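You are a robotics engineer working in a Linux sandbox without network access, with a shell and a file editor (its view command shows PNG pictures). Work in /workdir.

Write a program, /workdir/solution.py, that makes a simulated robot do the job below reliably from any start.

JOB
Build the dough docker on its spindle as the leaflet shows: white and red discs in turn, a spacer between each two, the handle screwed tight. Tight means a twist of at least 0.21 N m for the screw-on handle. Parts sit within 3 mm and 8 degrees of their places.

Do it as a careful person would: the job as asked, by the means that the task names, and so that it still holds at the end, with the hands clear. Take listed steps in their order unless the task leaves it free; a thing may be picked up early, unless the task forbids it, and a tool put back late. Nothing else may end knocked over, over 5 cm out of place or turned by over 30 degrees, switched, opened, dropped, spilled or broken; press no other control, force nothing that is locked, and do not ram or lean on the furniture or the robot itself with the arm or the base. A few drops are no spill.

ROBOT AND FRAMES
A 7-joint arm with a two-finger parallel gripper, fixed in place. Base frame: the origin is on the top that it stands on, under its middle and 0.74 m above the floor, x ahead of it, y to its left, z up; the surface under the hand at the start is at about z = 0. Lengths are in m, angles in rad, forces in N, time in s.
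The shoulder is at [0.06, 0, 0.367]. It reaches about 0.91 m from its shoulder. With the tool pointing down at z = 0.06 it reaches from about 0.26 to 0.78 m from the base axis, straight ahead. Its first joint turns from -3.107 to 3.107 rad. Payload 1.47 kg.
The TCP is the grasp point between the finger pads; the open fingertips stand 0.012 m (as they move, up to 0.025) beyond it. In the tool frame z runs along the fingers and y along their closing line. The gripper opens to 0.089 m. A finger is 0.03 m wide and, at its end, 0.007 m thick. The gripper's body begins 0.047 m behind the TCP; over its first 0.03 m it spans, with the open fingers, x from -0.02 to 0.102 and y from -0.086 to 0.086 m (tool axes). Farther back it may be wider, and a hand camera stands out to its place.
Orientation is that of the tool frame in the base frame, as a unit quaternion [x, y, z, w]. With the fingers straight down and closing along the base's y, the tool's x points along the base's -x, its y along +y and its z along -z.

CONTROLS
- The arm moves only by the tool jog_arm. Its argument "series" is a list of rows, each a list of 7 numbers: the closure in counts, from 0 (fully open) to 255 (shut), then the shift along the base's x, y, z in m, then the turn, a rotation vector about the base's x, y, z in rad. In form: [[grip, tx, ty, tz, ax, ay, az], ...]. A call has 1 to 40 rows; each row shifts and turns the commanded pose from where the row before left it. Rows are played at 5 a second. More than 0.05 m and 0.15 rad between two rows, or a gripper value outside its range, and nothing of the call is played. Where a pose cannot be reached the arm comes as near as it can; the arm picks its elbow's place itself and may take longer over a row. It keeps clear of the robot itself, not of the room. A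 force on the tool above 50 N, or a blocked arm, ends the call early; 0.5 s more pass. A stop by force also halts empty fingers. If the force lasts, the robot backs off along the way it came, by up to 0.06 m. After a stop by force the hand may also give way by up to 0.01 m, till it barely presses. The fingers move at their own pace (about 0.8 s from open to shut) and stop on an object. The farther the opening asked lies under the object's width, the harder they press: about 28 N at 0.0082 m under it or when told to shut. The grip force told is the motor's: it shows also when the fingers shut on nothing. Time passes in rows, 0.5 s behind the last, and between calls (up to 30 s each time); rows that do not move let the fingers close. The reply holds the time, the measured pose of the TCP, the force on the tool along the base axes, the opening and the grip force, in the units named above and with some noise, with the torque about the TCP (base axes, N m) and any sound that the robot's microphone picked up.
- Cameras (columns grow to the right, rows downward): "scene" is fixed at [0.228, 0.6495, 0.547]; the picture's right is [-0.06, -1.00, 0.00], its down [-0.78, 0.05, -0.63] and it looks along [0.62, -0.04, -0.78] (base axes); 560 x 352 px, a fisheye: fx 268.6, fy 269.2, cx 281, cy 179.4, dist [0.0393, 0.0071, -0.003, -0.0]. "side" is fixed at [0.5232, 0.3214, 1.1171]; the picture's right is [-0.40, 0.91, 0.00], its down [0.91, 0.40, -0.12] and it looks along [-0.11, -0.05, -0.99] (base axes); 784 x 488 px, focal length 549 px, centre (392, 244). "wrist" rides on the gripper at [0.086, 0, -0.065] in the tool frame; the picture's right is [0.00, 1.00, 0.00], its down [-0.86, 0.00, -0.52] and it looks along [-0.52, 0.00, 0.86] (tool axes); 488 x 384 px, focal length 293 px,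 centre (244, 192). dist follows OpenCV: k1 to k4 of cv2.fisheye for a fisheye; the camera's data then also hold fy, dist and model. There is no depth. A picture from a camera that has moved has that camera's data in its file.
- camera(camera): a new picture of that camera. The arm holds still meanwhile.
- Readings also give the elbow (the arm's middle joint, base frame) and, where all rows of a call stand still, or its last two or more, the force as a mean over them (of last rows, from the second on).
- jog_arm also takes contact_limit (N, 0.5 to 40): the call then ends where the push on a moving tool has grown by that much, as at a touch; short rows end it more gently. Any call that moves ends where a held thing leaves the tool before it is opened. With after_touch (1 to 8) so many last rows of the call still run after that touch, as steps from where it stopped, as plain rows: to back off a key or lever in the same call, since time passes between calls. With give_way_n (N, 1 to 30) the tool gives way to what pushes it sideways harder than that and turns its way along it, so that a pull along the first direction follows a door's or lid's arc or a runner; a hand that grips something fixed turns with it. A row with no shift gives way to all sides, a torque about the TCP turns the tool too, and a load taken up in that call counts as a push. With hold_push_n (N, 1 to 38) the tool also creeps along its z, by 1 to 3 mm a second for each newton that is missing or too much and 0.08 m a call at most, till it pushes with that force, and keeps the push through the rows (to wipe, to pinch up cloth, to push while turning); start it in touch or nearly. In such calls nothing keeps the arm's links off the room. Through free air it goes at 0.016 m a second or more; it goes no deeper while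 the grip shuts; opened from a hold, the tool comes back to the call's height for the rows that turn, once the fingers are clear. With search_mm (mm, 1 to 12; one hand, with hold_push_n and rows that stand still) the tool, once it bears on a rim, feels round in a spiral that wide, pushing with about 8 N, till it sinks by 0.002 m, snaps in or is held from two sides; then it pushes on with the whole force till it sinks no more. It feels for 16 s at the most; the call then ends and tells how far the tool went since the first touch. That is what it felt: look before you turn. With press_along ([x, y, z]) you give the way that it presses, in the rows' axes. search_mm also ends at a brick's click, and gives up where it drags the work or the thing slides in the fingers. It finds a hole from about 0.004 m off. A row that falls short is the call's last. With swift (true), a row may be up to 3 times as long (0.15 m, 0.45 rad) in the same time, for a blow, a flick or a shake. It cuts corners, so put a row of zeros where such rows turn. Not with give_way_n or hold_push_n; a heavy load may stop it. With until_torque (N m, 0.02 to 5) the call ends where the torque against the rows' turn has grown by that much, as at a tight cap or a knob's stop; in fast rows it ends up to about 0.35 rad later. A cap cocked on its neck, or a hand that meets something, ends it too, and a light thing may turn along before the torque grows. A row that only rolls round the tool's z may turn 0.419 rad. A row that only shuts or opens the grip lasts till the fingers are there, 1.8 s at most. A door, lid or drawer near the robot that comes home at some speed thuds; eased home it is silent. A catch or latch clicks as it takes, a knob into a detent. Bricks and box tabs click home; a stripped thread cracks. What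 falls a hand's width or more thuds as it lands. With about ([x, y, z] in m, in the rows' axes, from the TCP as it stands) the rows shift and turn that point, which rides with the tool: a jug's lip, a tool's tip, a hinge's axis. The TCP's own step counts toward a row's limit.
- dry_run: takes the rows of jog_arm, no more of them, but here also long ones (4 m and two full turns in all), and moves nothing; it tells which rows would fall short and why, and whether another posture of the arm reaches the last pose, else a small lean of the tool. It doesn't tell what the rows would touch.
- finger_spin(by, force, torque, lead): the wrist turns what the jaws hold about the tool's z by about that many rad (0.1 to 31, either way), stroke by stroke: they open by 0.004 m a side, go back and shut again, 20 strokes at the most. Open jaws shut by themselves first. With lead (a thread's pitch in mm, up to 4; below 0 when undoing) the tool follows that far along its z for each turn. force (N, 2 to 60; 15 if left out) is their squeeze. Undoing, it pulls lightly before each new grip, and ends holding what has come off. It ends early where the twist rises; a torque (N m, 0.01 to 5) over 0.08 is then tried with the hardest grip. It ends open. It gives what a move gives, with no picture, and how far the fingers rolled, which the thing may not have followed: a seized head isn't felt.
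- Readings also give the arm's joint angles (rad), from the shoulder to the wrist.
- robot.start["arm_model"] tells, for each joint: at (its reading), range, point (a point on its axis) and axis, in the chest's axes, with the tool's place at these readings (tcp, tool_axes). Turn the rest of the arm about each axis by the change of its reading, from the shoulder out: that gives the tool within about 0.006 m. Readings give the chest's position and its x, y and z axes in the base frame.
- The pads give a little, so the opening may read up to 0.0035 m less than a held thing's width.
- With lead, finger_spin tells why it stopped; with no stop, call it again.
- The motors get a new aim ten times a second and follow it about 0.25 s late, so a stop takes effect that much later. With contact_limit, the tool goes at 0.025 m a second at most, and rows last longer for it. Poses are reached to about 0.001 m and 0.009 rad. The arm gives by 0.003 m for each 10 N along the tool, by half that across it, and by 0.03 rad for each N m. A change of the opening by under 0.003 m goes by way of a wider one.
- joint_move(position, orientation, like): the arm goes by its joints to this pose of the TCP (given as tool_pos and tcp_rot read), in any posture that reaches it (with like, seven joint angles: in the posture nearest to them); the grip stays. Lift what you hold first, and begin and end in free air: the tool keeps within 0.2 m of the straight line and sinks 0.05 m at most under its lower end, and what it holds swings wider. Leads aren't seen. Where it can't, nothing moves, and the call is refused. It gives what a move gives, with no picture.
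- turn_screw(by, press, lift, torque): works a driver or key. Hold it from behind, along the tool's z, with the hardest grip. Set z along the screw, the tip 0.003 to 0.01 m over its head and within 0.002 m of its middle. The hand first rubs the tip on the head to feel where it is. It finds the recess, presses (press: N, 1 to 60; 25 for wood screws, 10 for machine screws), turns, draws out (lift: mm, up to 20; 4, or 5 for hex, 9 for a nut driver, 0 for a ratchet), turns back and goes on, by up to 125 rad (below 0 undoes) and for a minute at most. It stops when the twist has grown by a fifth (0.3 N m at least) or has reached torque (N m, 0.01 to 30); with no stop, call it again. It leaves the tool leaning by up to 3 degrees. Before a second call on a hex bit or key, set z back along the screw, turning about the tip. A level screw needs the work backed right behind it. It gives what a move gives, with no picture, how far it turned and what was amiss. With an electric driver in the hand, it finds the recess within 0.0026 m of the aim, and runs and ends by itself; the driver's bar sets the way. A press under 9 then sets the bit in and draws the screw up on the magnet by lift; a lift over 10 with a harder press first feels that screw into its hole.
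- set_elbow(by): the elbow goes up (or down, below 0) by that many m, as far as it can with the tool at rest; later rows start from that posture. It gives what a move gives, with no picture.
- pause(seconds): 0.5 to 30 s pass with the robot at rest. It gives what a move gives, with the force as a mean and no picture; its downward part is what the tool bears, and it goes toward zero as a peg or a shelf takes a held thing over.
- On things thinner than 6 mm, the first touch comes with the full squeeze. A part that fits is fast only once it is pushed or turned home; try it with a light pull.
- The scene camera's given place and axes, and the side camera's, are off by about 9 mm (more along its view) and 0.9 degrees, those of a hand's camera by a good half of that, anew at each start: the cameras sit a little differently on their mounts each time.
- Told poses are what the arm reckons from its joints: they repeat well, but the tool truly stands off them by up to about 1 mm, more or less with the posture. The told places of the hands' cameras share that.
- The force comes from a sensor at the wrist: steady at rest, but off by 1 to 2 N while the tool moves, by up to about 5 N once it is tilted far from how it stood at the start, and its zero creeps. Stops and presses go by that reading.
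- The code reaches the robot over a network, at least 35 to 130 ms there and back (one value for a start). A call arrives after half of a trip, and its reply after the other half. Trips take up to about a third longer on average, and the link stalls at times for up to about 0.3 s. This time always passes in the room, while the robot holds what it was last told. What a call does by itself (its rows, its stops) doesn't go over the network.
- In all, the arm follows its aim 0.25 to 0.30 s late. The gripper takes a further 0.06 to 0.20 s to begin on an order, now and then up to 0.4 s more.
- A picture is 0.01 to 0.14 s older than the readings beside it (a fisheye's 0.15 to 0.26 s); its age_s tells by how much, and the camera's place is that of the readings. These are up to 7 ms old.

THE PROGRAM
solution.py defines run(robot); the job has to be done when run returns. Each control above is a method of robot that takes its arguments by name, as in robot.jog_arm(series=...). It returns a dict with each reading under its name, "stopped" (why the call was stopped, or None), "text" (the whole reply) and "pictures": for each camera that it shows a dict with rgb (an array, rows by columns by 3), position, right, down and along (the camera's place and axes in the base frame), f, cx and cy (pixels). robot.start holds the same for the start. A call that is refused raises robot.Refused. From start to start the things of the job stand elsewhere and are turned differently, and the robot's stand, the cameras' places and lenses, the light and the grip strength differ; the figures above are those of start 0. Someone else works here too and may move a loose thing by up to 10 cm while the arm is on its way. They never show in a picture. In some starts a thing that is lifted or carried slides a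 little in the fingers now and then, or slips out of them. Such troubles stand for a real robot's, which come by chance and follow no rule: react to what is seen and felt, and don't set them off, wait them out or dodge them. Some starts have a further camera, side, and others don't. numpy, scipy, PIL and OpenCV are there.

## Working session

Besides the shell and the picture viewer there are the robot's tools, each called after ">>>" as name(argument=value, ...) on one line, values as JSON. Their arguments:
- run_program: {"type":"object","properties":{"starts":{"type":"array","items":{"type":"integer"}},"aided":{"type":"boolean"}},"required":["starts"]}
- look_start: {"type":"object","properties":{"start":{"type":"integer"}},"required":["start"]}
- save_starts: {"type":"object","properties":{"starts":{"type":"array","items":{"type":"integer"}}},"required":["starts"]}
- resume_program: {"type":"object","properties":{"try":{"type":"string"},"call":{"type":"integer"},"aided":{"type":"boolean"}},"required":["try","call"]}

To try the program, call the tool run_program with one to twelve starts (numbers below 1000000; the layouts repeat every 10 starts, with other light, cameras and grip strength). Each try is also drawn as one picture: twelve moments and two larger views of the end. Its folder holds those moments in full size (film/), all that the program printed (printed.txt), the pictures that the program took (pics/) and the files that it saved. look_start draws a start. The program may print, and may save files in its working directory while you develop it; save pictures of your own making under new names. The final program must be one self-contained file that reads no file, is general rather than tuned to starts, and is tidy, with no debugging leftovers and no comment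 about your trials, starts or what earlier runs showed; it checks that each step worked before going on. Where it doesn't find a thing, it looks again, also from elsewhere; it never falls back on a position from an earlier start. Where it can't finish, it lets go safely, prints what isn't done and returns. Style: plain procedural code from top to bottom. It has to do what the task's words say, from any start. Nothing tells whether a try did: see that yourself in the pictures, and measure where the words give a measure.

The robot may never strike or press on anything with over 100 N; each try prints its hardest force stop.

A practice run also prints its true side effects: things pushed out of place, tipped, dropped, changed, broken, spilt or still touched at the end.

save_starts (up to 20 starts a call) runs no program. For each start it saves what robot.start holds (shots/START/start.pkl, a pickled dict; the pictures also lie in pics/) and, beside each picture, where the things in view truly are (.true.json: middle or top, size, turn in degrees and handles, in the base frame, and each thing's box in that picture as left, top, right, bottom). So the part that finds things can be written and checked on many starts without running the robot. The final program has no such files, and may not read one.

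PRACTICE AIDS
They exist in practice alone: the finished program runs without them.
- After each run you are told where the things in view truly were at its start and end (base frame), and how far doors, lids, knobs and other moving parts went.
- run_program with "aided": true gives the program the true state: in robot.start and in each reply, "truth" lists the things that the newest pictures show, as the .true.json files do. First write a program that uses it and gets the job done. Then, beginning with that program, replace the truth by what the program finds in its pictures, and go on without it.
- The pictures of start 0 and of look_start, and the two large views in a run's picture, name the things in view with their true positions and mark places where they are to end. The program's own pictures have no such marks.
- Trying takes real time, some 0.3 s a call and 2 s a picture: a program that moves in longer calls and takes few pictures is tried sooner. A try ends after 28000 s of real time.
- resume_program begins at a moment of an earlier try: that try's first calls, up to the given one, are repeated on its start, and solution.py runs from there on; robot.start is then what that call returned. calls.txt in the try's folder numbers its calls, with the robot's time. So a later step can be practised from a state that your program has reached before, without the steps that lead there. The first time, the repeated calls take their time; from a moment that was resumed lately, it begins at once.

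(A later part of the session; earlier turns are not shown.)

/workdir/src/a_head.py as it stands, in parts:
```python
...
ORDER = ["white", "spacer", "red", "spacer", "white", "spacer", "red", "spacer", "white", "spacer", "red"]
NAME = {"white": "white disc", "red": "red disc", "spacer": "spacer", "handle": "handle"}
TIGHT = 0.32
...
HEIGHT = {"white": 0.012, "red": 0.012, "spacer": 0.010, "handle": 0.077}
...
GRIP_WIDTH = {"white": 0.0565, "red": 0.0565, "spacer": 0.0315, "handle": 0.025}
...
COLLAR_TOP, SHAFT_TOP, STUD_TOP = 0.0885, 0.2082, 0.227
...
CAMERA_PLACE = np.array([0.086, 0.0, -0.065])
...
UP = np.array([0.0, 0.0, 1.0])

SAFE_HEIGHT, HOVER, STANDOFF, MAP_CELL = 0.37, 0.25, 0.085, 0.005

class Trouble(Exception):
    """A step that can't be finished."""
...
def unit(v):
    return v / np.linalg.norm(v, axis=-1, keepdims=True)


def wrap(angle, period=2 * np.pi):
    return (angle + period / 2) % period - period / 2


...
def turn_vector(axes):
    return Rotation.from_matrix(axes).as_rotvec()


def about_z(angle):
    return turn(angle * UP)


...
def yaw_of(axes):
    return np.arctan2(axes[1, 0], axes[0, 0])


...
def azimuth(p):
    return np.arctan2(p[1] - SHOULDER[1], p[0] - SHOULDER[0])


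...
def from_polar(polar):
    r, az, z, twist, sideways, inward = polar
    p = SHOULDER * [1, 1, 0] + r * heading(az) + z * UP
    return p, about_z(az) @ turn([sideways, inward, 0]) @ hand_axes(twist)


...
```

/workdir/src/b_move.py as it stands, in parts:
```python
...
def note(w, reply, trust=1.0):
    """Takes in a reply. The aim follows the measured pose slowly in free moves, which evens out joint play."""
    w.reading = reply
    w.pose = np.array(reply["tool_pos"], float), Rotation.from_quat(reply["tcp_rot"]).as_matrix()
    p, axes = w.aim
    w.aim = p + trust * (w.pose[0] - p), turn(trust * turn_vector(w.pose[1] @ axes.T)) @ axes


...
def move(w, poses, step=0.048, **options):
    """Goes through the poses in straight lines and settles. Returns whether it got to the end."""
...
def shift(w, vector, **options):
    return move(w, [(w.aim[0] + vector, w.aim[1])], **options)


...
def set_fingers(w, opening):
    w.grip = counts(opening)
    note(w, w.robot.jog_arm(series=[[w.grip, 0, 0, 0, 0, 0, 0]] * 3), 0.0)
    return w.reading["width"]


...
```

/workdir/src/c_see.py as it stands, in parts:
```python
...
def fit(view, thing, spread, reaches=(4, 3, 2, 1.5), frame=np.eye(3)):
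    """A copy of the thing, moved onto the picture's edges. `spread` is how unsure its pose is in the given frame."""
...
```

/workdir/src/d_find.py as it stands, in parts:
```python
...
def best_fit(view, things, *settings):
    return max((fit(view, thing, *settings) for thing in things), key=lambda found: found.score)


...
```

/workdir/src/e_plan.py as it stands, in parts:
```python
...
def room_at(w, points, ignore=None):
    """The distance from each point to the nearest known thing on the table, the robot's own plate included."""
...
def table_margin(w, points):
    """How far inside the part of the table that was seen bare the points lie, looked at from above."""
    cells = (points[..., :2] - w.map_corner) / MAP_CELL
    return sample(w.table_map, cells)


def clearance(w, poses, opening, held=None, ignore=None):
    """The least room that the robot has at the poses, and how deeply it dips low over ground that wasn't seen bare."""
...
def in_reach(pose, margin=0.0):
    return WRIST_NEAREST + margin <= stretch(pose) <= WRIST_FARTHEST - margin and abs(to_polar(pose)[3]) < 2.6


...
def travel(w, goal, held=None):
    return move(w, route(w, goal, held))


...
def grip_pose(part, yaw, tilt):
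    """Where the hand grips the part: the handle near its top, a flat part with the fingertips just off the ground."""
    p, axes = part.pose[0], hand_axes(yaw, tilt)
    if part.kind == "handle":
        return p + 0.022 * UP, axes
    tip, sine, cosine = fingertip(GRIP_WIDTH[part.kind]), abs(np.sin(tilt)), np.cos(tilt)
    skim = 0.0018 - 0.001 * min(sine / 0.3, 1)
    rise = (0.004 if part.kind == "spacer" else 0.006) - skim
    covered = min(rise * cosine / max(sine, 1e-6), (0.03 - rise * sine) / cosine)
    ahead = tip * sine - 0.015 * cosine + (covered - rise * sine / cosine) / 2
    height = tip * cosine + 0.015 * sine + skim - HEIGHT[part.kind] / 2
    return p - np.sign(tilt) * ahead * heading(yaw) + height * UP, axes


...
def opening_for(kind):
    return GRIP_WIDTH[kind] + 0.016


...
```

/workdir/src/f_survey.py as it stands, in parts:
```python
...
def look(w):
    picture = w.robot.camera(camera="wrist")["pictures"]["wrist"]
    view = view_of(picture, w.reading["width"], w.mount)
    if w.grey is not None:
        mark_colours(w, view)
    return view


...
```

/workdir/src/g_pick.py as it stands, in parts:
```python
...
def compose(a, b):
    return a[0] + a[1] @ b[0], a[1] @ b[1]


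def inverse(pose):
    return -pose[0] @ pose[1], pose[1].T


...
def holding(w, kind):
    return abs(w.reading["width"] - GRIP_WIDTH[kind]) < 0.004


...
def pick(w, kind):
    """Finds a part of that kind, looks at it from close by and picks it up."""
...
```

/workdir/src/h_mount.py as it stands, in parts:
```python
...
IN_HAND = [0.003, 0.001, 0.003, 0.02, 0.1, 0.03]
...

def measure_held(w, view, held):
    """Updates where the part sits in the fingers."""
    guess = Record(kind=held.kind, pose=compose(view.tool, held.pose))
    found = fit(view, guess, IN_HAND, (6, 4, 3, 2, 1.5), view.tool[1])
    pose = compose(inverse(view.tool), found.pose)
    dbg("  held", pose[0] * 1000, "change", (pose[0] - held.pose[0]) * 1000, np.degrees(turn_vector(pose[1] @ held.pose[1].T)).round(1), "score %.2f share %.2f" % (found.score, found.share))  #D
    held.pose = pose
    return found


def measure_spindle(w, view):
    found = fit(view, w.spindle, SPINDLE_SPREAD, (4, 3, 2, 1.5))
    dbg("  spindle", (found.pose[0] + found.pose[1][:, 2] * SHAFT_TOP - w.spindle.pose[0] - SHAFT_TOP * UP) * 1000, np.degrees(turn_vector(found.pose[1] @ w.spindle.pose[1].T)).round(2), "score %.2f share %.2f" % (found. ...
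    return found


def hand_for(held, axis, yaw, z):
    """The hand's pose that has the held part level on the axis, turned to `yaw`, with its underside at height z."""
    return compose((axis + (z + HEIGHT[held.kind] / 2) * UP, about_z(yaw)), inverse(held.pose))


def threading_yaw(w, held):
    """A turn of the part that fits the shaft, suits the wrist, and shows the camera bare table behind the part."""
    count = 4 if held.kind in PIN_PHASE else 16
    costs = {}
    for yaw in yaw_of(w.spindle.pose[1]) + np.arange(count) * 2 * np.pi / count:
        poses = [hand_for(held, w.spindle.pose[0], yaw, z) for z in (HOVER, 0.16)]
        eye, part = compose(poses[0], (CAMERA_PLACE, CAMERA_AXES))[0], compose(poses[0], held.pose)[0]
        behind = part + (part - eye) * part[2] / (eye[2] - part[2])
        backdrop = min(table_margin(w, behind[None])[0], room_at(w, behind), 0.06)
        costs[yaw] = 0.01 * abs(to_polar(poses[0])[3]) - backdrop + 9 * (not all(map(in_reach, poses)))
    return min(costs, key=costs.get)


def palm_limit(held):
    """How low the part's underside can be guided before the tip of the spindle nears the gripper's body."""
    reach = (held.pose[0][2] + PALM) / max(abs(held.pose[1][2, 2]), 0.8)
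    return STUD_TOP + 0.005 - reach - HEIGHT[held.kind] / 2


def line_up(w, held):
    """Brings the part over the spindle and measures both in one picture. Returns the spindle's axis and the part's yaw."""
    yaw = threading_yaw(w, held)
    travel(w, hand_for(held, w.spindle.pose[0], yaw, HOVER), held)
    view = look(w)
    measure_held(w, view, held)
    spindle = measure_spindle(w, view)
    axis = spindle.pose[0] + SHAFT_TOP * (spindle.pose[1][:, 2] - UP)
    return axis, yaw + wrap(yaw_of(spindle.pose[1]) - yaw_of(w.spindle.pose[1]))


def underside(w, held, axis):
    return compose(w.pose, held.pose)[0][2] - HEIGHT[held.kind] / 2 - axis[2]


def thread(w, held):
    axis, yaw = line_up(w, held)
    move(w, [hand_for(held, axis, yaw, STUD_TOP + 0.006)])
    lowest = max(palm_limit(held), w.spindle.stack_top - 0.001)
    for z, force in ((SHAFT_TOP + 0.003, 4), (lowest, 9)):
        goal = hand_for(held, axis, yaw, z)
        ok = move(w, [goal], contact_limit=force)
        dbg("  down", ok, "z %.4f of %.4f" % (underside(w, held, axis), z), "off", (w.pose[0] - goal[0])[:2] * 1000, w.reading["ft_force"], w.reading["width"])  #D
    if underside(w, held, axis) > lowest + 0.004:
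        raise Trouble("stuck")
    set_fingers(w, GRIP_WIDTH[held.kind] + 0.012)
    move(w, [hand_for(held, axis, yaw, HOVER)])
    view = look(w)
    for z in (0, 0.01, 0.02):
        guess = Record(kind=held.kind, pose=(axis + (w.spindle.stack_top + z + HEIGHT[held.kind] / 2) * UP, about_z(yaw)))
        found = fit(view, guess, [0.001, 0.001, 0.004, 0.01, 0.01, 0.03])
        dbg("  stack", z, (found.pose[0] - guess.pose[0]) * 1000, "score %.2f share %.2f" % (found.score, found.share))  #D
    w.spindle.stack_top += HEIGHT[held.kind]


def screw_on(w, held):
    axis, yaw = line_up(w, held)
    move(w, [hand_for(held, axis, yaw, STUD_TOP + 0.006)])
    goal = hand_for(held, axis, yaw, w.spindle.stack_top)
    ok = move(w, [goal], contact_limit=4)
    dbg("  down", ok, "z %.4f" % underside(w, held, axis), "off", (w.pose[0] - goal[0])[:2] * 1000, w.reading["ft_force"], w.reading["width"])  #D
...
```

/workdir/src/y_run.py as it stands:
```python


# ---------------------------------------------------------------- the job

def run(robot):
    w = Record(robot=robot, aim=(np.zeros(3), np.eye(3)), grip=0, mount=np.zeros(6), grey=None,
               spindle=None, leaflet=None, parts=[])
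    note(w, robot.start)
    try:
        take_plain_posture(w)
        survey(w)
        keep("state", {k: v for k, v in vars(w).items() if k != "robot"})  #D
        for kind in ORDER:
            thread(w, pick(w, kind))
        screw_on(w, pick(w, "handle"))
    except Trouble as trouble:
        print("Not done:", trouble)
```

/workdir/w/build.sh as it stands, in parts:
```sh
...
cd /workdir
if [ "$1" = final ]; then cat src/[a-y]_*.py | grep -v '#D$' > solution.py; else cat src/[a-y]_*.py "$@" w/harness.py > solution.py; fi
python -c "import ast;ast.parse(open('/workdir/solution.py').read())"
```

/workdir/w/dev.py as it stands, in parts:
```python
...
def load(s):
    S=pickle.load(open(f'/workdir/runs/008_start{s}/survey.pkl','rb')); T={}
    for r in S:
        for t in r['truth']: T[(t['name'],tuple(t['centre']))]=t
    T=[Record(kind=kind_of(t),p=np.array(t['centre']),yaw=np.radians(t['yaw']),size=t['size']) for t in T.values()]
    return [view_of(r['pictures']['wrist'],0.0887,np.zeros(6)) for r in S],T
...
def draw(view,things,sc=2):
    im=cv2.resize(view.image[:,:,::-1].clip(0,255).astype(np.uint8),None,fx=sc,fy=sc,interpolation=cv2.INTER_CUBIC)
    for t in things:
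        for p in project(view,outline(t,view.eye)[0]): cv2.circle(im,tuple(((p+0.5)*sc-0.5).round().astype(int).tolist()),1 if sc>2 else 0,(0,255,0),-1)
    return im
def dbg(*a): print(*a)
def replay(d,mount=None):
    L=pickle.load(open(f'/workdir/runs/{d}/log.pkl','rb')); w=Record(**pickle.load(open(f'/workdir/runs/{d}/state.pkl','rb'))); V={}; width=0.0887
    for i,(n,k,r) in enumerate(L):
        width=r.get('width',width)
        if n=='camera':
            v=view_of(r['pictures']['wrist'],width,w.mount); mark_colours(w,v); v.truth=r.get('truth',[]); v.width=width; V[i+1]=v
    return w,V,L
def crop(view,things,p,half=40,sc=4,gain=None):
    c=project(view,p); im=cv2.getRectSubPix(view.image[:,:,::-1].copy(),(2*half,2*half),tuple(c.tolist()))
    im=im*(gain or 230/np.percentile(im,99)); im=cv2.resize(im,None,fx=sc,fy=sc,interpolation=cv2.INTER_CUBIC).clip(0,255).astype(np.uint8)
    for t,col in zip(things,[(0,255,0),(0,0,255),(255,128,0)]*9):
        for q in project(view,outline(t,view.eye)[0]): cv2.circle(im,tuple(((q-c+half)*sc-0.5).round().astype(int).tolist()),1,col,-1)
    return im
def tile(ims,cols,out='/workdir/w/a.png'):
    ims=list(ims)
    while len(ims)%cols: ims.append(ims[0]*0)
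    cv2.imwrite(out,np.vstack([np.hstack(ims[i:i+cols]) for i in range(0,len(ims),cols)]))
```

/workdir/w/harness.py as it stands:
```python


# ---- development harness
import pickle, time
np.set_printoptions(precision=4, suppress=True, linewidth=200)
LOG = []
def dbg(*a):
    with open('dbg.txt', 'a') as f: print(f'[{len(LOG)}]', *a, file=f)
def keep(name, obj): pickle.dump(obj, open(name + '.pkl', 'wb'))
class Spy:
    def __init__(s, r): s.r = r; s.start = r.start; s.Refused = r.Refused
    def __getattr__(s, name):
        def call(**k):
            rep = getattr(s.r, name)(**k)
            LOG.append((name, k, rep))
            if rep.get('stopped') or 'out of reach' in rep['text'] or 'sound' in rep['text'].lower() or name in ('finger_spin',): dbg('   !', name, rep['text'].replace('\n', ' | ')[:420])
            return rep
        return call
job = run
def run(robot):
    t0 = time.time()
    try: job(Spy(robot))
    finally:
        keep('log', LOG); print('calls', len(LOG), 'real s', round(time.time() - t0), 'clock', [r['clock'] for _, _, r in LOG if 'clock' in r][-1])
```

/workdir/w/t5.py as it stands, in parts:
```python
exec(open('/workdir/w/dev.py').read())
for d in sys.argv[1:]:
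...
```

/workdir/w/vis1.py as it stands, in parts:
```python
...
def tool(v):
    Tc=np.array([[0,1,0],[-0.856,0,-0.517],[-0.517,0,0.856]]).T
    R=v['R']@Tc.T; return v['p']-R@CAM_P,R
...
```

```bash
cd /workdir; cat > w/t6.py <<'E'
exec(open('/workdir/w/dev.py').read())
w,V,L=replay('010_start6'); ims=[]
H={29:('white',[1.2,0,16.4]),45:('spacer',[-1,0,22.4]),61:('red',[0.4,0,17.6]),77:('spacer',[-1.8,0,22.6]),141:('spacer',[-0.2,0,23.6]),173:('spacer',[7.6,0,24.2])}
for i,(k,p) in H.items():
    v=V[i]; P=compose(v.tool,(np.array(p)/1000,np.eye(3)))[0]
    f=best_fit(v,[Record(kind=k,pose=(P,about_z(a))) for a in (0,np.pi/2)],[0.003,0.003,0.003,0.03,0.03,0.03],(6,4,3,2,1.5))
    ims.append(crop(v,[f],P,80 if k!='spacer' else 53.34,4 if k!='spacer' else 6) if k!='spacer' else cv2.resize(crop(v,[f],P,53,6),(640,640)))
tile(ims,3); tile([draw(V[i],[w.spindle],1) for i in (29,35,45,51,141,157,163,173)],4,'/workdir/w/b.png')
E
python w/t6.py
```

```text
(no output)
```

View /workdir/w/a.png

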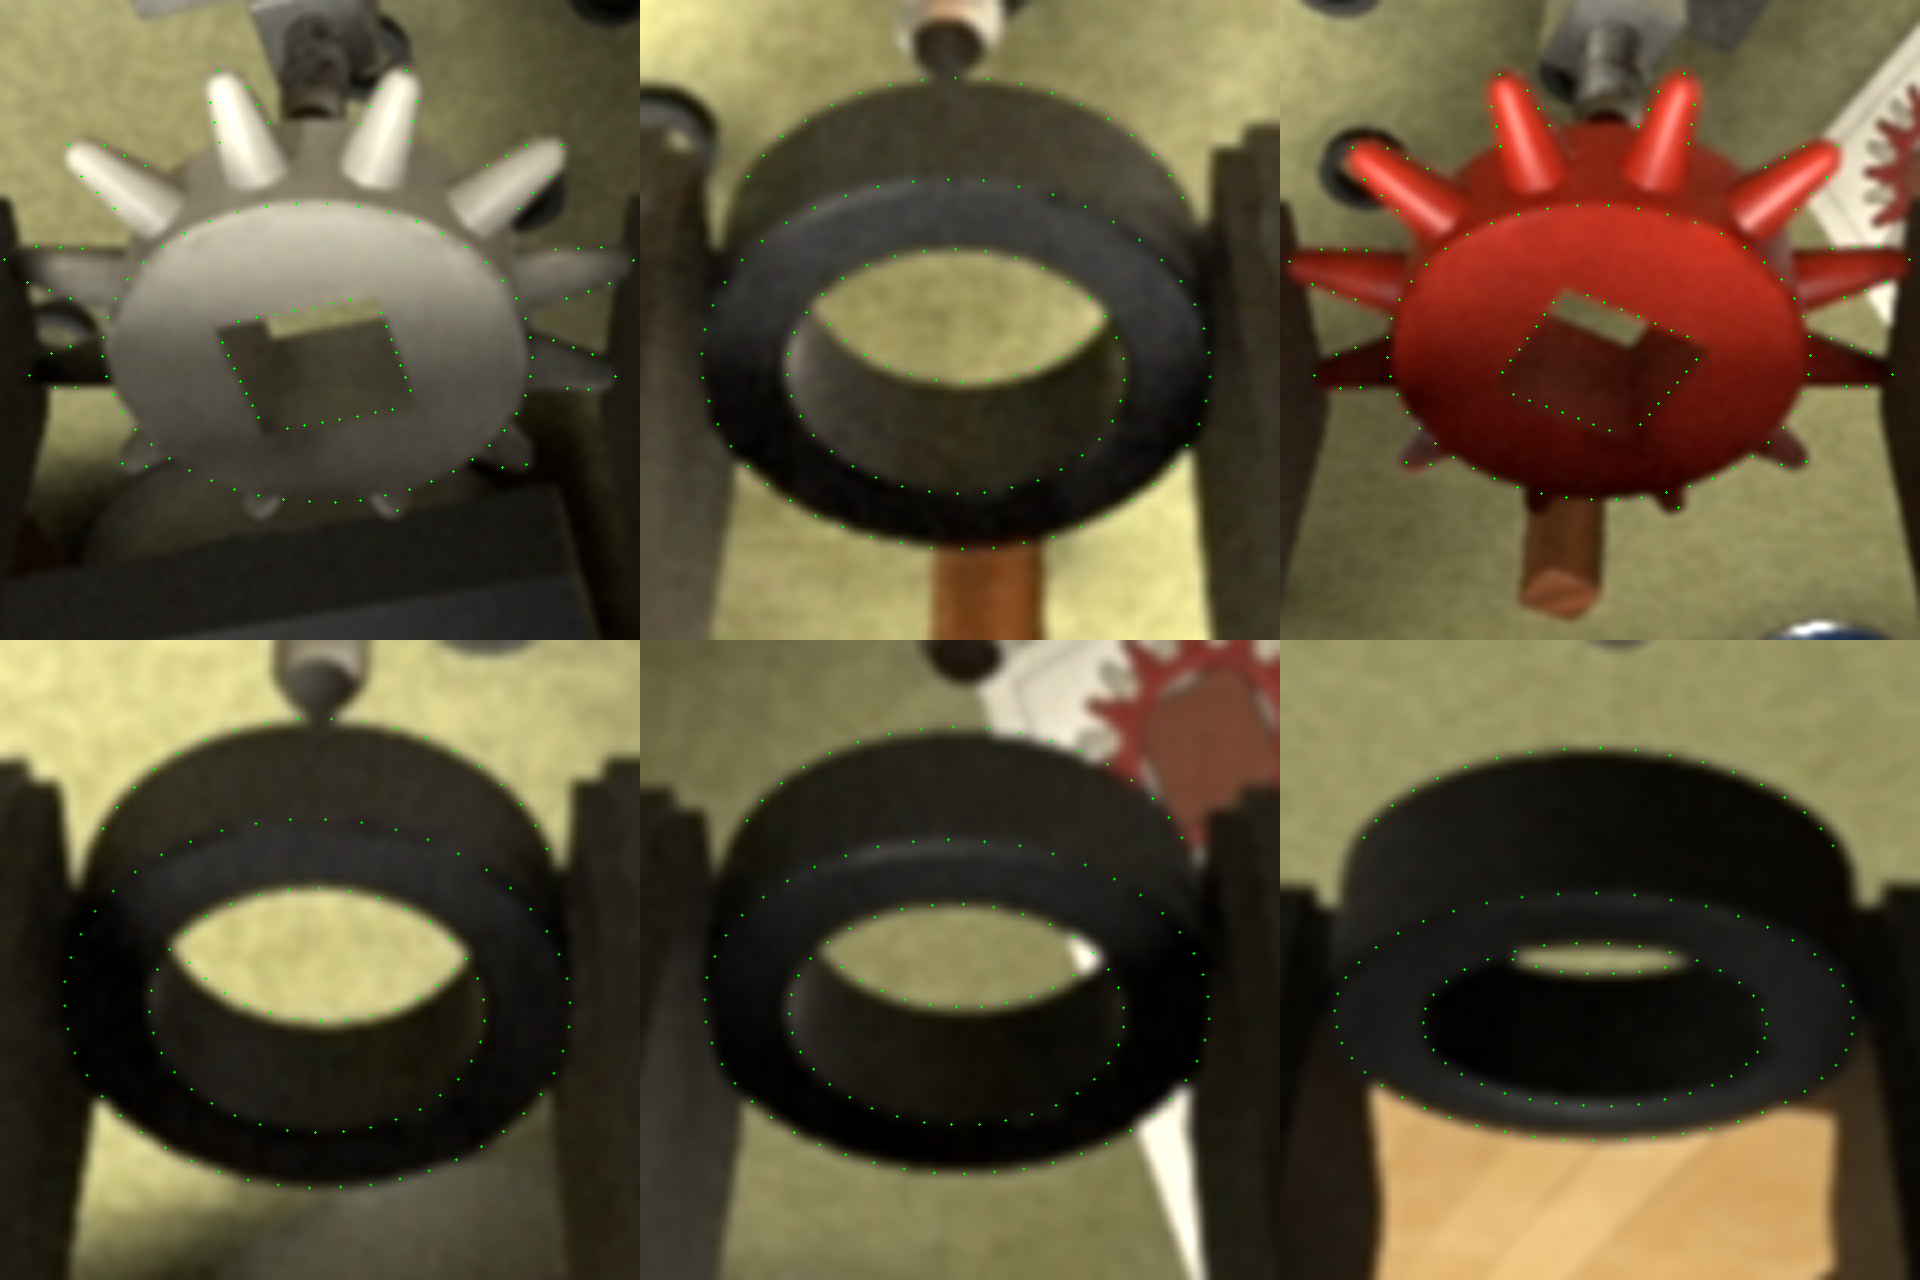

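View /workdir/w/b.png

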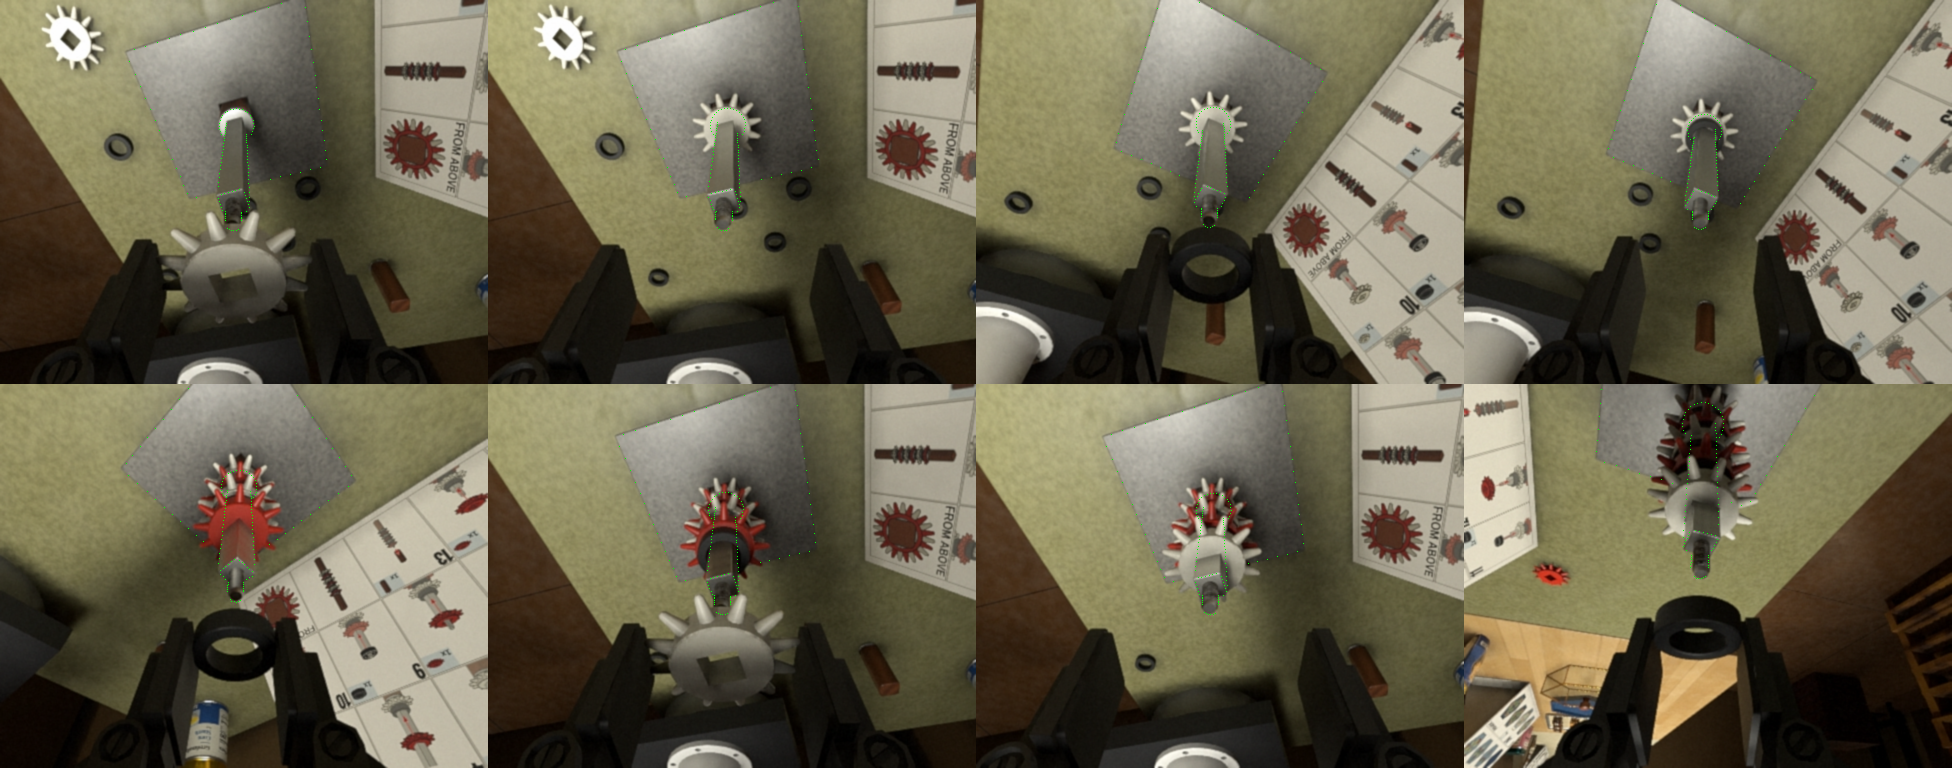

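```bash
cd /workdir; python - <<'E'
s=open('src/g_pick.py').read()
s+='''

def hand_for(held, foot, yaw, z):
    """The hand's pose that has the held part level, turned to `yaw`, with its underside z above the point `foot`."""
    return compose((foot + (z + HEIGHT[held.kind] / 2) * UP, about_z(yaw)), inverse(held.pose))


def set_aside(w, held):
    """Stands the held part on a nearby bare spot where it can be gripped anew from straight above."""
    spots = np.array([from_polar([r, az, 0, 0, 0, 0])[0] for r in np.arange(0.32, 0.66, 0.02)
                      for az in azimuth(w.spindle.pose[0]) + np.arange(-1.2, 1.2, 0.04)])
    room = np.minimum(table_margin(w, spots) + 0.02, np.minimum(room_at(w, spots), room_at(w, spots + 0.06 * UP)))
    costs = np.linalg.norm(spots - w.aim[0] * [1, 1, 0], axis=1) + 15 * np.maximum(0.09 - room, 0)
    yaw_now = yaw_of(compose(w.aim, held.pose)[1]) - azimuth(w.aim[0])
    for spot in spots[np.argsort(costs)[:30]]:
        for by in (0, 0.5, -0.5, 1, -1, 1.6, -1.6):
            yaw = yaw_now + azimuth(spot) + by
            down, above = hand_for(held, spot, yaw, -0.002), hand_for(held, spot, yaw, 0.085)
            if in_reach(down, 0.01) and in_reach(above, 0.01) and clearance(w, [down, above], opening_for(held.kind))[0] > 0.01:
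                dbg("  set aside at", spot, by)  #D
                if not (travel(w, above, held) and holding(w, held.kind)):
                    return
                move(w, [down], contact_limit=3)
                w.parts.append(Record(kind=held.kind, pose=compose(w.pose, held.pose)))
                set_fingers(w, opening_for(held.kind))
                move(w, [above], step=0.025)
                return
    raise Trouble(f"there is no room to put the {NAME[held.kind]} down")
'''
s=s.replace("skim = 0.0018 - 0.001 * min(sine / 0.3, 1)","skim = 0.0018 - 0.001 * min(sine / 0.3, 1)")
open('src/g_pick.py','w').write(s)
s=open('src/h_mount.py').read()
i=s.index('def hand_for'); j=s.index('def threading_yaw'); s=s[:i]+s[j:]
i=s.index('def measure_held'); j=s.index('def measure_spindle')
s=s[:i]+'''def measure_held(w, view, held):
    """Updates where the part sits in the fingers."""
    guess = Record(kind=held.kind, pose=compose(view.tool, held.pose))
    found = fit(view, guess, IN_HAND, (6, 4, 3, 2, 1.5), view.tool[1])
    pose = compose(inverse(view.tool), found.pose)
    keep("held_%d" % len(LOG), held)  #D
    dbg("  held", pose[0] * 1000, "change", (pose[0] - held.pose[0]) * 1000, np.degrees(turn_vector(pose[1] @ held.pose[1].T)).round(1), "score %.2f share %.2f" % (found.score, found.share))  #D
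    if np.linalg.norm(np.cross(pose[0] - held.pose[0], unit(pose[0] - CAMERA_PLACE))) < 0.0015:
        found = fit(view, guess, [0.0001, 0.0003, 0.00005, 0.002, 0.002, 0.01], (3, 2, 1.5), view.tool[1])
        pose = compose(inverse(view.tool), found.pose)
    held.pose = pose
    return found


'''+s[j:]
i=s.index('def line_up')
s=s[:i]+'''def line_up(w, held):
    """Brings the part over the spindle and measures both in one picture. Returns the spindle's axis and the part's yaw."""
    yaw = threading_yaw(w, held)
    travel(w, hand_for(held, w.spindle.pose[0], yaw, HOVER), held)
    if not holding(w, held.kind):
        return None
    view = look(w)
    measure_held(w, view, held)
    spindle = measure_spindle(w, view)
    axis = spindle.pose[0] + SHAFT_TOP * (spindle.pose[1][:, 2] - UP)
    return axis, yaw + wrap(yaw_of(spindle.pose[1]) - yaw_of(w.spindle.pose[1]))


def underside(w, held, axis):
    return compose(w.pose, held.pose)[0][2] - HEIGHT[held.kind] / 2 - axis[2]


def lower(w, held, axis, yaw, z, force):
    """Lowers the part along the axis until its underside is at height z or it bears on something. Returns that height."""
    goal = hand_for(held, axis, yaw, z)
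    ok = move(w, [goal], contact_limit=force)
    dbg("  down", ok, "z %.4f of %.4f" % (underside(w, held, axis), z), "off", (w.pose[0] - goal[0])[:2] * 1000, w.reading["ft_force"], w.reading["width"])  #D
    return underside(w, held, axis)


def thread(w, held):
    """Guides the held part onto the shaft and lets it down. Returns whether it is on."""
    for _ in range(2):
        lined_up = line_up(w, held)
        if not lined_up:
            return False
        axis, yaw = lined_up
        move(w, [hand_for(held, axis, yaw, STUD_TOP + 0.008)])
        lowest = max(palm_limit(held), w.spindle.stack_top - 0.001)
        for nudge in ([0, 0], [1, 0], [-1, 0], [0, 1], [0, -1], [2, 0], [-2, 0]):
            aimed = axis + 0.0012 * (nudge[0] * unit(w.aim[1][:, 0] * [1, 1, 0]) + nudge[1] * w.aim[1][:, 1])
            if lower(w, held, aimed, yaw, SHAFT_TOP + 0.003, 4) > SHAFT_TOP + 0.007 or not holding(w, held.kind):
                break
            if lower(w, held, aimed, yaw, lowest, 8) < lowest + 0.005:
                set_fingers(w, GRIP_WIDTH[held.kind] + 0.012)
                move(w, [hand_for(held, axis, yaw, HOVER)])
                view = look(w)
                guess = Record(kind=held.kind, pose=(axis + (w.spindle.stack_top + HEIGHT[held.kind] / 2) * UP, about_z(yaw)))
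                found = fit(view, guess, [0.001, 0.001, 0.004, 0.01, 0.01, 0.03])
                keep("top_%d" % len(LOG), guess)  #D
                dbg("  stack", (found.pose[0] - guess.pose[0]) * 1000, "score %.2f share %.2f" % (found.score, found.share))  #D
                w.spindle.stack_top += HEIGHT[held.kind]
                return True
            move(w, [hand_for(held, aimed, yaw, SHAFT_TOP + 0.005)])
        move(w, [hand_for(held, axis, yaw, HOVER)])
    if holding(w, held.kind):
        set_aside(w, held)
    return False


def screw_on(w, held):
    lined_up = line_up(w, held)
    if not lined_up:
        return False
    axis, yaw = lined_up
    move(w, [hand_for(held, axis, yaw, STUD_TOP + 0.008)])
    lower(w, held, axis, yaw, w.spindle.stack_top, 4)
    for _ in range(5):
        before = underside(w, held, axis)
        reply = w.robot.finger_spin(by=31, force=20, torque=TIGHT, lead=1.25)
        note(w, reply)
        dbg("  spun", "z %.4f" % underside(w, held, axis), reply["text"][300:], {k: v for k, v in reply.items() if k not in ("text", "truth", "pictures")})  #D
        if underside(w, held, axis) < w.spindle.stack_top + 0.001 or underside(w, held, axis) > before - 0.001:
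            break
    set_fingers(w, 0.06)
    shift(w, 0.07 * UP)
    look(w)
    return True


def mount(w, kind):
    for _ in range(6):
        held = pick(w, kind)
        if abs(held.tilt) > (0.02 if kind == "handle" else 0.6):
            set_aside(w, held)
        elif (screw_on if kind == "handle" else thread)(w, held):
            return
    raise Trouble(f"a {NAME[kind]} couldn't be put on the spindle")
'''
open('src/h_mount.py','w').write(s)
s=open('src/y_run.py').read()
s=s.replace('''        for kind in ORDER:
            thread(w, pick(w, kind))
        screw_on(w, pick(w, "handle"))
''','''        for kind in ORDER + ["handle"]:
            mount(w, kind)
''')
open('src/y_run.py','w').write(s)
s=open('src/a_head.py').read()
s=s.replace("0.37, 0.25, 0.085","0.37, 0.255, 0.085")
open('src/a_head.py','w').write(s)
s=open('w/harness.py').read()
s=s.replace("rep['text'].replace('\\n', ' | ')[:420]","rep.get('tool_pos'), rep.get('width'), rep.get('ft_force'), rep.get('stopped'), [l for l in rep['text'].split('\\n') if l.split(':')[0] not in ('clock','tool_pos','tcp_rot','ft_force','ft_torque','width','grasp_force','joint angles','elbow','chest position','chest axes')]")
s=s.replace("def keep(name, obj): pickle.dump(obj, open(name + '.pkl', 'wb'))","KEPT = {}\ndef keep(name, obj): KEPT[name] = pickle.loads(pickle.dumps(obj))")
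s=s.replace("keep('log', LOG);","pickle.dump(LOG, open('log.pkl', 'wb')); pickle.dump(KEPT, open('kept.pkl', 'wb'));")
open('w/harness.py','w').write(s)
s=open('w/dev.py').read()
s=s.replace("w=Record(**pickle.load(open(f'/workdir/runs/{d}/state.pkl','rb')));","K=pickle.load(open(f'/workdir/runs/{d}/kept.pkl','rb')); w=Record(**K['state'],kept=K);")
open('w/dev.py','w').write(s)
E
w/build.sh
```

```text
(no output)
```

>>> run_program(starts=[1,9,5,7], aided=true)

```text
start 1: the program ran to its end; ended at 376 s after 258 calls; force stops 0; side effects: none; picture: runs/011_start1/film.png
truly, at the start (base frame, m): pin disc middle [0.36, -0.349, 0.006], turned 155.0 degrees; spacer ring middle [0.186, -0.24, 0.005], turned 168.0 degrees; pin disc middle [0.331, -0.494, 0.006], turned 137.0 degrees; spacer ring middle [0.159, -0.149, 0.005], turned 114.0 degrees; pin disc middle [0.28, -0.604, 0.006], turned 152.0 degrees; spacer ring middle [0.245, -0.159, 0.005], turned 106.0 degrees; pin disc middle [0.484, -0.479, 0.006], turned -148.0 degrees; spacer ring middle [0.085, -0.335, 0.005], turned 153.0 degrees; pin disc middle [0.374, -0.576, 0.006], turned -120.0 degrees; spacer ring middle [0.0, -0.267, 0.005], turned 160.0 degrees; pin disc middle [0.389, -0.733, 0.006], turned -81.0 degrees; screw-on handle middle [-0.002, -0.363, 0.039], turned 168.0 degrees; docker spindle middle [0.212, -0.396, 0.12], turned 135.0 degrees; granite holder middle [0.212, -0.396, 0.028], turned 135.0 degrees; leaflet middle [-0.067, -0.54, 0.133], turned 137.0 degrees
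truly, at the end (base frame, m): pin disc middle [0.212, -0.397, 0.182], turned -135.0 degrees; spacer ring middle [0.212, -0.395, 0.106], turned 147.0 degrees; pin disc middle [0.212, -0.396, 0.16], turned 136.0 degrees; spacer ring middle [0.212, -0.396, 0.171], turned -45.0 degrees; pin disc middle [0.212, -0.396, 0.095], turned 136.0 degrees; spacer ring middle [0.212, -0.396, 0.149], turned 153.0 degrees; pin disc middle [0.212, -0.396, 0.117], turned -135.0 degrees; spacer ring middle [0.211, -0.396, 0.128], turned 175.0 degrees; pin disc middle [0.212, -0.396, 0.139], turned 133.0 degrees; pin disc middle [0.4, -0.749, 0.006], turned -80.0 degrees; screw-on handle middle [-0.002, -0.363, 0.039], turned 168.0 degrees; docker spindle middle [0.212, -0.396, 0.12], turned 135.0 degrees; granite holder middle [0.212, -0.396, 0.028], turned 135.0 degrees; bag of almonds middle [0.482, -1.108, 0.095], turned 123.0 degrees
Not done: a red disc couldn't be picked up
calls 258 real s 485 clock 375.4

start 9: the program ran to its end; ended at 291 s after 179 calls; force stops 0; side effects: none; picture: runs/011_start9/film.png
truly, at the start (base frame, m): pin disc middle [0.288, 0.27, 0.006], turned 97.0 degrees; spacer ring middle [0.4, 0.495, 0.005], turned 56.0 degrees; pin disc middle [0.123, 0.27, 0.006], turned 114.0 degrees; spacer ring middle [0.348, 0.625, 0.005], turned 94.0 degrees; pin disc middle [0.175, 0.175, 0.006], turned 136.0 degrees; spacer ring middle [0.345, 0.723, 0.005], turned 101.0 degrees; pin disc middle [0.387, 0.188, 0.006], turned -168.0 degrees; spacer ring middle [0.098, 0.436, 0.005], turned 87.0 degrees; pin disc middle [0.271, 0.113, 0.006], turned 153.0 degrees; spacer ring middle [0.219, 0.586, 0.005], turned 96.0 degrees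; pin disc middle [0.155, 0.084, 0.006], turned -177.0 degrees; screw-on handle middle [0.18, 0.709, 0.039], turned 117.0 degrees; docker spindle middle [0.22, 0.42, 0.12], turned 90.0 degrees; granite holder middle [0.22, 0.42, 0.028], turned 90.0 degrees
truly, at the end (base frame, m): pin disc middle [0.221, 0.42, 0.095], turned 90.0 degrees; spacer ring middle [0.22, 0.42, 0.149], turned 78.0 degrees; pin disc middle [0.22, 0.42, 0.117], turned 179.0 degrees; spacer ring middle [0.22, 0.419, 0.128], turned 137.0 degrees; pin disc middle [0.221, 0.42, 0.182], turned -90.0 degrees; spacer ring middle [0.221, 0.42, 0.193], turned 124.0 degrees; pin disc middle [0.221, 0.42, 0.16], turned -179.0 degrees; spacer ring middle [0.22, 0.42, 0.171], turned 177.0 degrees; pin disc middle [0.22, 0.42, 0.139], turned -180.0 degrees; spacer ring middle [0.221, 0.42, 0.106], turned 160.0 degrees; pin disc middle [0.155, 0.084, 0.006], turned -177.0 degrees; screw-on handle middle [0.18, 0.709, 0.039], turned 117.0 degrees; docker spindle middle [0.22, 0.42, 0.12], turned 90.0 degrees; granite holder middle [0.22, 0.42, 0.028], turned 90.0 degrees; leaflet middle [-0.052, 0.471, 0.133], turned 89.0 degrees
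Not done: there is no room to grip a red disc
calls 179 real s 381 clock 290.7

start 5: the program ran to its end; ended at 368 s after 189 calls; force stops 0; side effects: none; picture: runs/011_start5/film.png
truly, at the start (base frame, m): pin disc middle [0.346, 0.296, 0.006], turned 83.0 degrees; spacer ring middle [0.279, 0.561, 0.005], turned 72.0 degrees; pin disc middle [0.215, 0.277, 0.006], turned 80.0 degrees; spacer ring middle [0.385, 0.595, 0.005], turned 105.0 degrees; pin disc middle [0.163, 0.176, 0.006], turned 130.0 degrees; spacer ring middle [0.316, 0.642, 0.005], turned 112.0 degrees; pin disc middle [0.321, 0.171, 0.006], turned 137.0 degrees; spacer ring middle [0.192, 0.577, 0.005], turned 85.0 degrees; pin disc middle [0.285, 0.043, 0.006], turned 169.0 degrees; spacer ring middle [0.231, 0.665, 0.005], turned 107.0 degrees; pin disc middle [0.164, 0.083, 0.006], turned -180.0 degrees; screw-on handle middle [0.285, 0.757, 0.039], turned 90.0 degrees; docker spindle middle [0.22, 0.42, 0.12], turned 90.0 degrees
truly, at the end (base frame, m): pin disc middle [0.22, 0.42, 0.095], turned -90.0 degrees; spacer ring middle [0.219, 0.42, 0.128], turned 142.0 degrees; pin disc middle [0.22, 0.42, 0.117], turned -180.0 degrees; spacer ring middle [0.385, 0.595, 0.005], turned 105.0 degrees; pin disc middle [0.163, 0.176, 0.006], turned 130.0 degrees; spacer ring middle [0.22, 0.421, 0.106], turned -170.0 degrees; pin disc middle [0.22, 0.42, 0.161], turned -180.0 degrees; spacer ring middle [0.22, 0.42, 0.15], turned -42.0 degrees; pin disc middle [0.22, 0.42, 0.139], turned -90.0 degrees; spacer ring middle [0.22, 0.42, 0.172], turned 129.0 degrees; pin disc middle [0.164, 0.083, 0.006], turned -180.0 degrees; screw-on handle middle [0.285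, 0.757, 0.039], turned 90.0 degrees; docker spindle middle [0.22, 0.42, 0.12], turned 90.0 degrees; granite holder middle [0.22, 0.42, 0.028], turned 90.0 degrees; leaflet middle [-0.053, 0.429, 0.133], turned 104.0 degrees
Not done: a white disc couldn't be picked up
calls 189 real s 438 clock 367.3

start 7: the program ran to its end; ended at 572 s after 234 calls; force stops 0; side effects: none; picture: runs/011_start7/film.png
truly, at the start (base frame, m): pin disc middle [0.551, -0.265, 0.006], turned 150.0 degrees; spacer ring middle [0.478, -0.114, 0.005], turned 139.0 degrees; pin disc middle [0.411, -0.383, 0.006], turned 159.0 degrees; spacer ring middle [0.361, -0.069, 0.005], turned 100.0 degrees; pin disc middle [0.46, -0.493, 0.006], turned 169.0 degrees; spacer ring middle [0.244, 0.017, 0.005], turned 118.0 degrees; pin disc middle [0.583, -0.373, 0.006], turned 175.0 degrees; spacer ring middle [0.301, -0.134, 0.005], turned 102.0 degrees; pin disc middle [0.675, -0.466, 0.006], turned -150.0 degrees; spacer ring middle [0.262, -0.06, 0.005], turned 151.0 degrees; pin disc middle [0.488, -0.594, 0.006], turned -139.0 degrees; screw-on handle middle [0.162, -0.193, 0.039], turned 140.0 degrees
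truly, at the end (base frame, m): pin disc middle [0.353, -0.255, 0.139], turned 42.0 degrees; spacer ring middle [0.353, -0.254, 0.15], turned 134.0 degrees; pin disc middle [0.353, -0.255, 0.161], turned -47.0 degrees; spacer ring middle [0.353, -0.254, 0.106], turned 29.0 degrees; pin disc middle [0.353, -0.254, 0.095], turned 134.0 degrees; spacer ring middle [0.353, -0.255, 0.194], turned 50.0 degrees; pin disc middle [0.353, -0.254, 0.117], turned -46.0 degrees; spacer ring middle [0.354, -0.254, 0.128], turned 83.0 degrees; pin disc middle [0.353, -0.255, 0.183], turned -137.0 degrees; spacer ring middle [0.353, -0.255, 0.172], turned 81.0 degrees; pin disc middle [0.353, -0.255, 0.205], turned -137.0 degrees; screw-on handle middle [0.353, -0.255, 0.249], turned -61.0 degrees; docker spindle middle [0.353, -0.255, 0.12], turned 133.0 degrees; granite holder middle [0.354, -0.255, 0.028], turned 135.0 degrees; leaflet middle [0.108, -0.414, 0.133], turned 120.0 degrees
calls 234 real s 1185 clock 571.5
```

```bash
cd /workdir; cat > w/brief.sh <<'E'
#!/bin/bash
# brief.sh run : condensed log
grep -v -E 'parts \[|down True|  stack|True$' /workdir/runs/$1/dbg.txt | cut -c1-${2:-200}
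E
chmod +x w/brief.sh; w/brief.sh 011_start7 | tail -32; grep spun runs/011_start7/dbg.txt | cut -c1-900 | tail -1
```

```text
[221]   at grip: off [ 0.0803 -0.7015  0.1038] [-0.4, 0.1, 0.2]
[222]   closed 0.0259 [-0.2, 0.0, -0.1]
[225]   held [-0.8605  0.0918 19.2404] change [-0.9341  0.0918 -2.8634] [-0.  3.  0.] score 0.33 share 0.30
[225]   spindle [-0.2171 -0.1286 -1.5814] [0.06 0.01 0.06] score 0.81 share 0.97
[227]    ! jog_arm [0.3543, -0.2553, 0.2886] 0.0259 [-1.1, -0.1, 0.2] stopped in row 1: the force on the tool changed by as much as was asked; the commanded pose now lies on the row's line, as far alo
[227]   down False z 0.2326 of 0.2105 off [0.6185 0.5696] [-1.1, -0.1, 0.2] 0.0259
[228]    ! finger_spin [0.3545, -0.2579, 0.2868] 0.0395 [-0.4, -0.2, 0.5] None ['mean force: [-0.4, -0.49, 0.2]', 'fingers rolled: 17.977', 'strokes: 7']
[228]   spun z 0.2307 .665]
chest position: [-0.0001, 0.0001, 0.3671]
chest axes: [[1.0, 0.0, 0.0], [0.0, 1.0, 0.0], [0.0, 0.0, 1.0]]
fingers rolled: 17.977
strokes: 7 {'stopped': None, 'clock': 439.9, 'tool_pos': [0.3545, -0.2579, 0.2868], 'tcp_rot': [0.155, 0.987, 0.028, -0.009], 'ft_force': [-0.4, -0.2, 0.5], 'mean force': [-0.4, -0.49, 0.2], 'ft_torqu
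[229]    ! finger_spin [0.3553, -0.2588, 0.284] 0.0399 [-0.9, 0.0, 0.2] None ['mean force: [-0.94, 0.28, 0.23]', 'fingers rolled: 15.708', 'strokes: 6']
[229]   spun z 0.2280  0.6651]
chest position: [-0.0001, 0.0001, 0.3671]
chest axes: [[1.0, 0.0, 0.0], [0.0, 1.0, 0.0], [0.0, 0.0, 1.0]]
fingers rolled: 15.708
strokes: 6 {'stopped': None, 'clock': 502.0, 'tool_pos': [0.3553, -0.2588, 0.284], 'tcp_rot': [0.158, 0.987, 0.037, -0.005], 'ft_force': [-0.9, 0.0, 0.2], 'mean force': [-0.94, 0.28, 0.23], 'ft_torque
[230]    ! finger_spin [0.354, -0.2581, 0.2817] 0.0403 [-0.9, 0.0, -0.2] the twist at the wrist rose to the torque asked for ['mean force: [-0.99, 0.01, -0.22]', 'fingers rolled: 6.754', 'strokes: 5',
[230]   spun z 0.2256 9, 0.6631]
chest position: [-0.0001, 0.0001, 0.3671]
chest axes: [[1.0, 0.0, 0.0], [0.0, 1.0, 0.0], [0.0, 0.0, 1.0]]
fingers rolled: 6.754
strokes: 5
stopped: the twist at the wrist rose to the torque asked for {'stopped': 'the twist at the wrist rose to the torque asked for', 'clock': 556.8, 'tool_pos': [0.354, -0.2581, 0.2817], 'tcp_rot': [0.956,
[231]    ! finger_spin [0.3538, -0.2576, 0.2814] 0.0403 [-0.5, -0.2, 0.3] the twist at the wrist rose to the torque asked for ['mean force: [-0.7, 0.0, 0.18]', 'fingers rolled: 0.035', 'strokes: 2', '
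[231]   spun z 0.2253 0.6631]
chest position: [-0.0001, 0.0001, 0.3671]
chest axes: [[1.0, 0.0, 0.0], [0.0, 1.0, 0.0], [0.0, 0.0, 1.0]]
fingers rolled: 0.035
strokes: 2
stopped: the twist at the wrist rose to the torque asked for {'stopped': 'the twist at the wrist rose to the torque asked for', 'clock': 568.6, 'tool_pos': [0.3538, -0.2576, 0.2814], 'tcp_rot': [0.97,
[231]   spun z 0.2253 0.6631]
```

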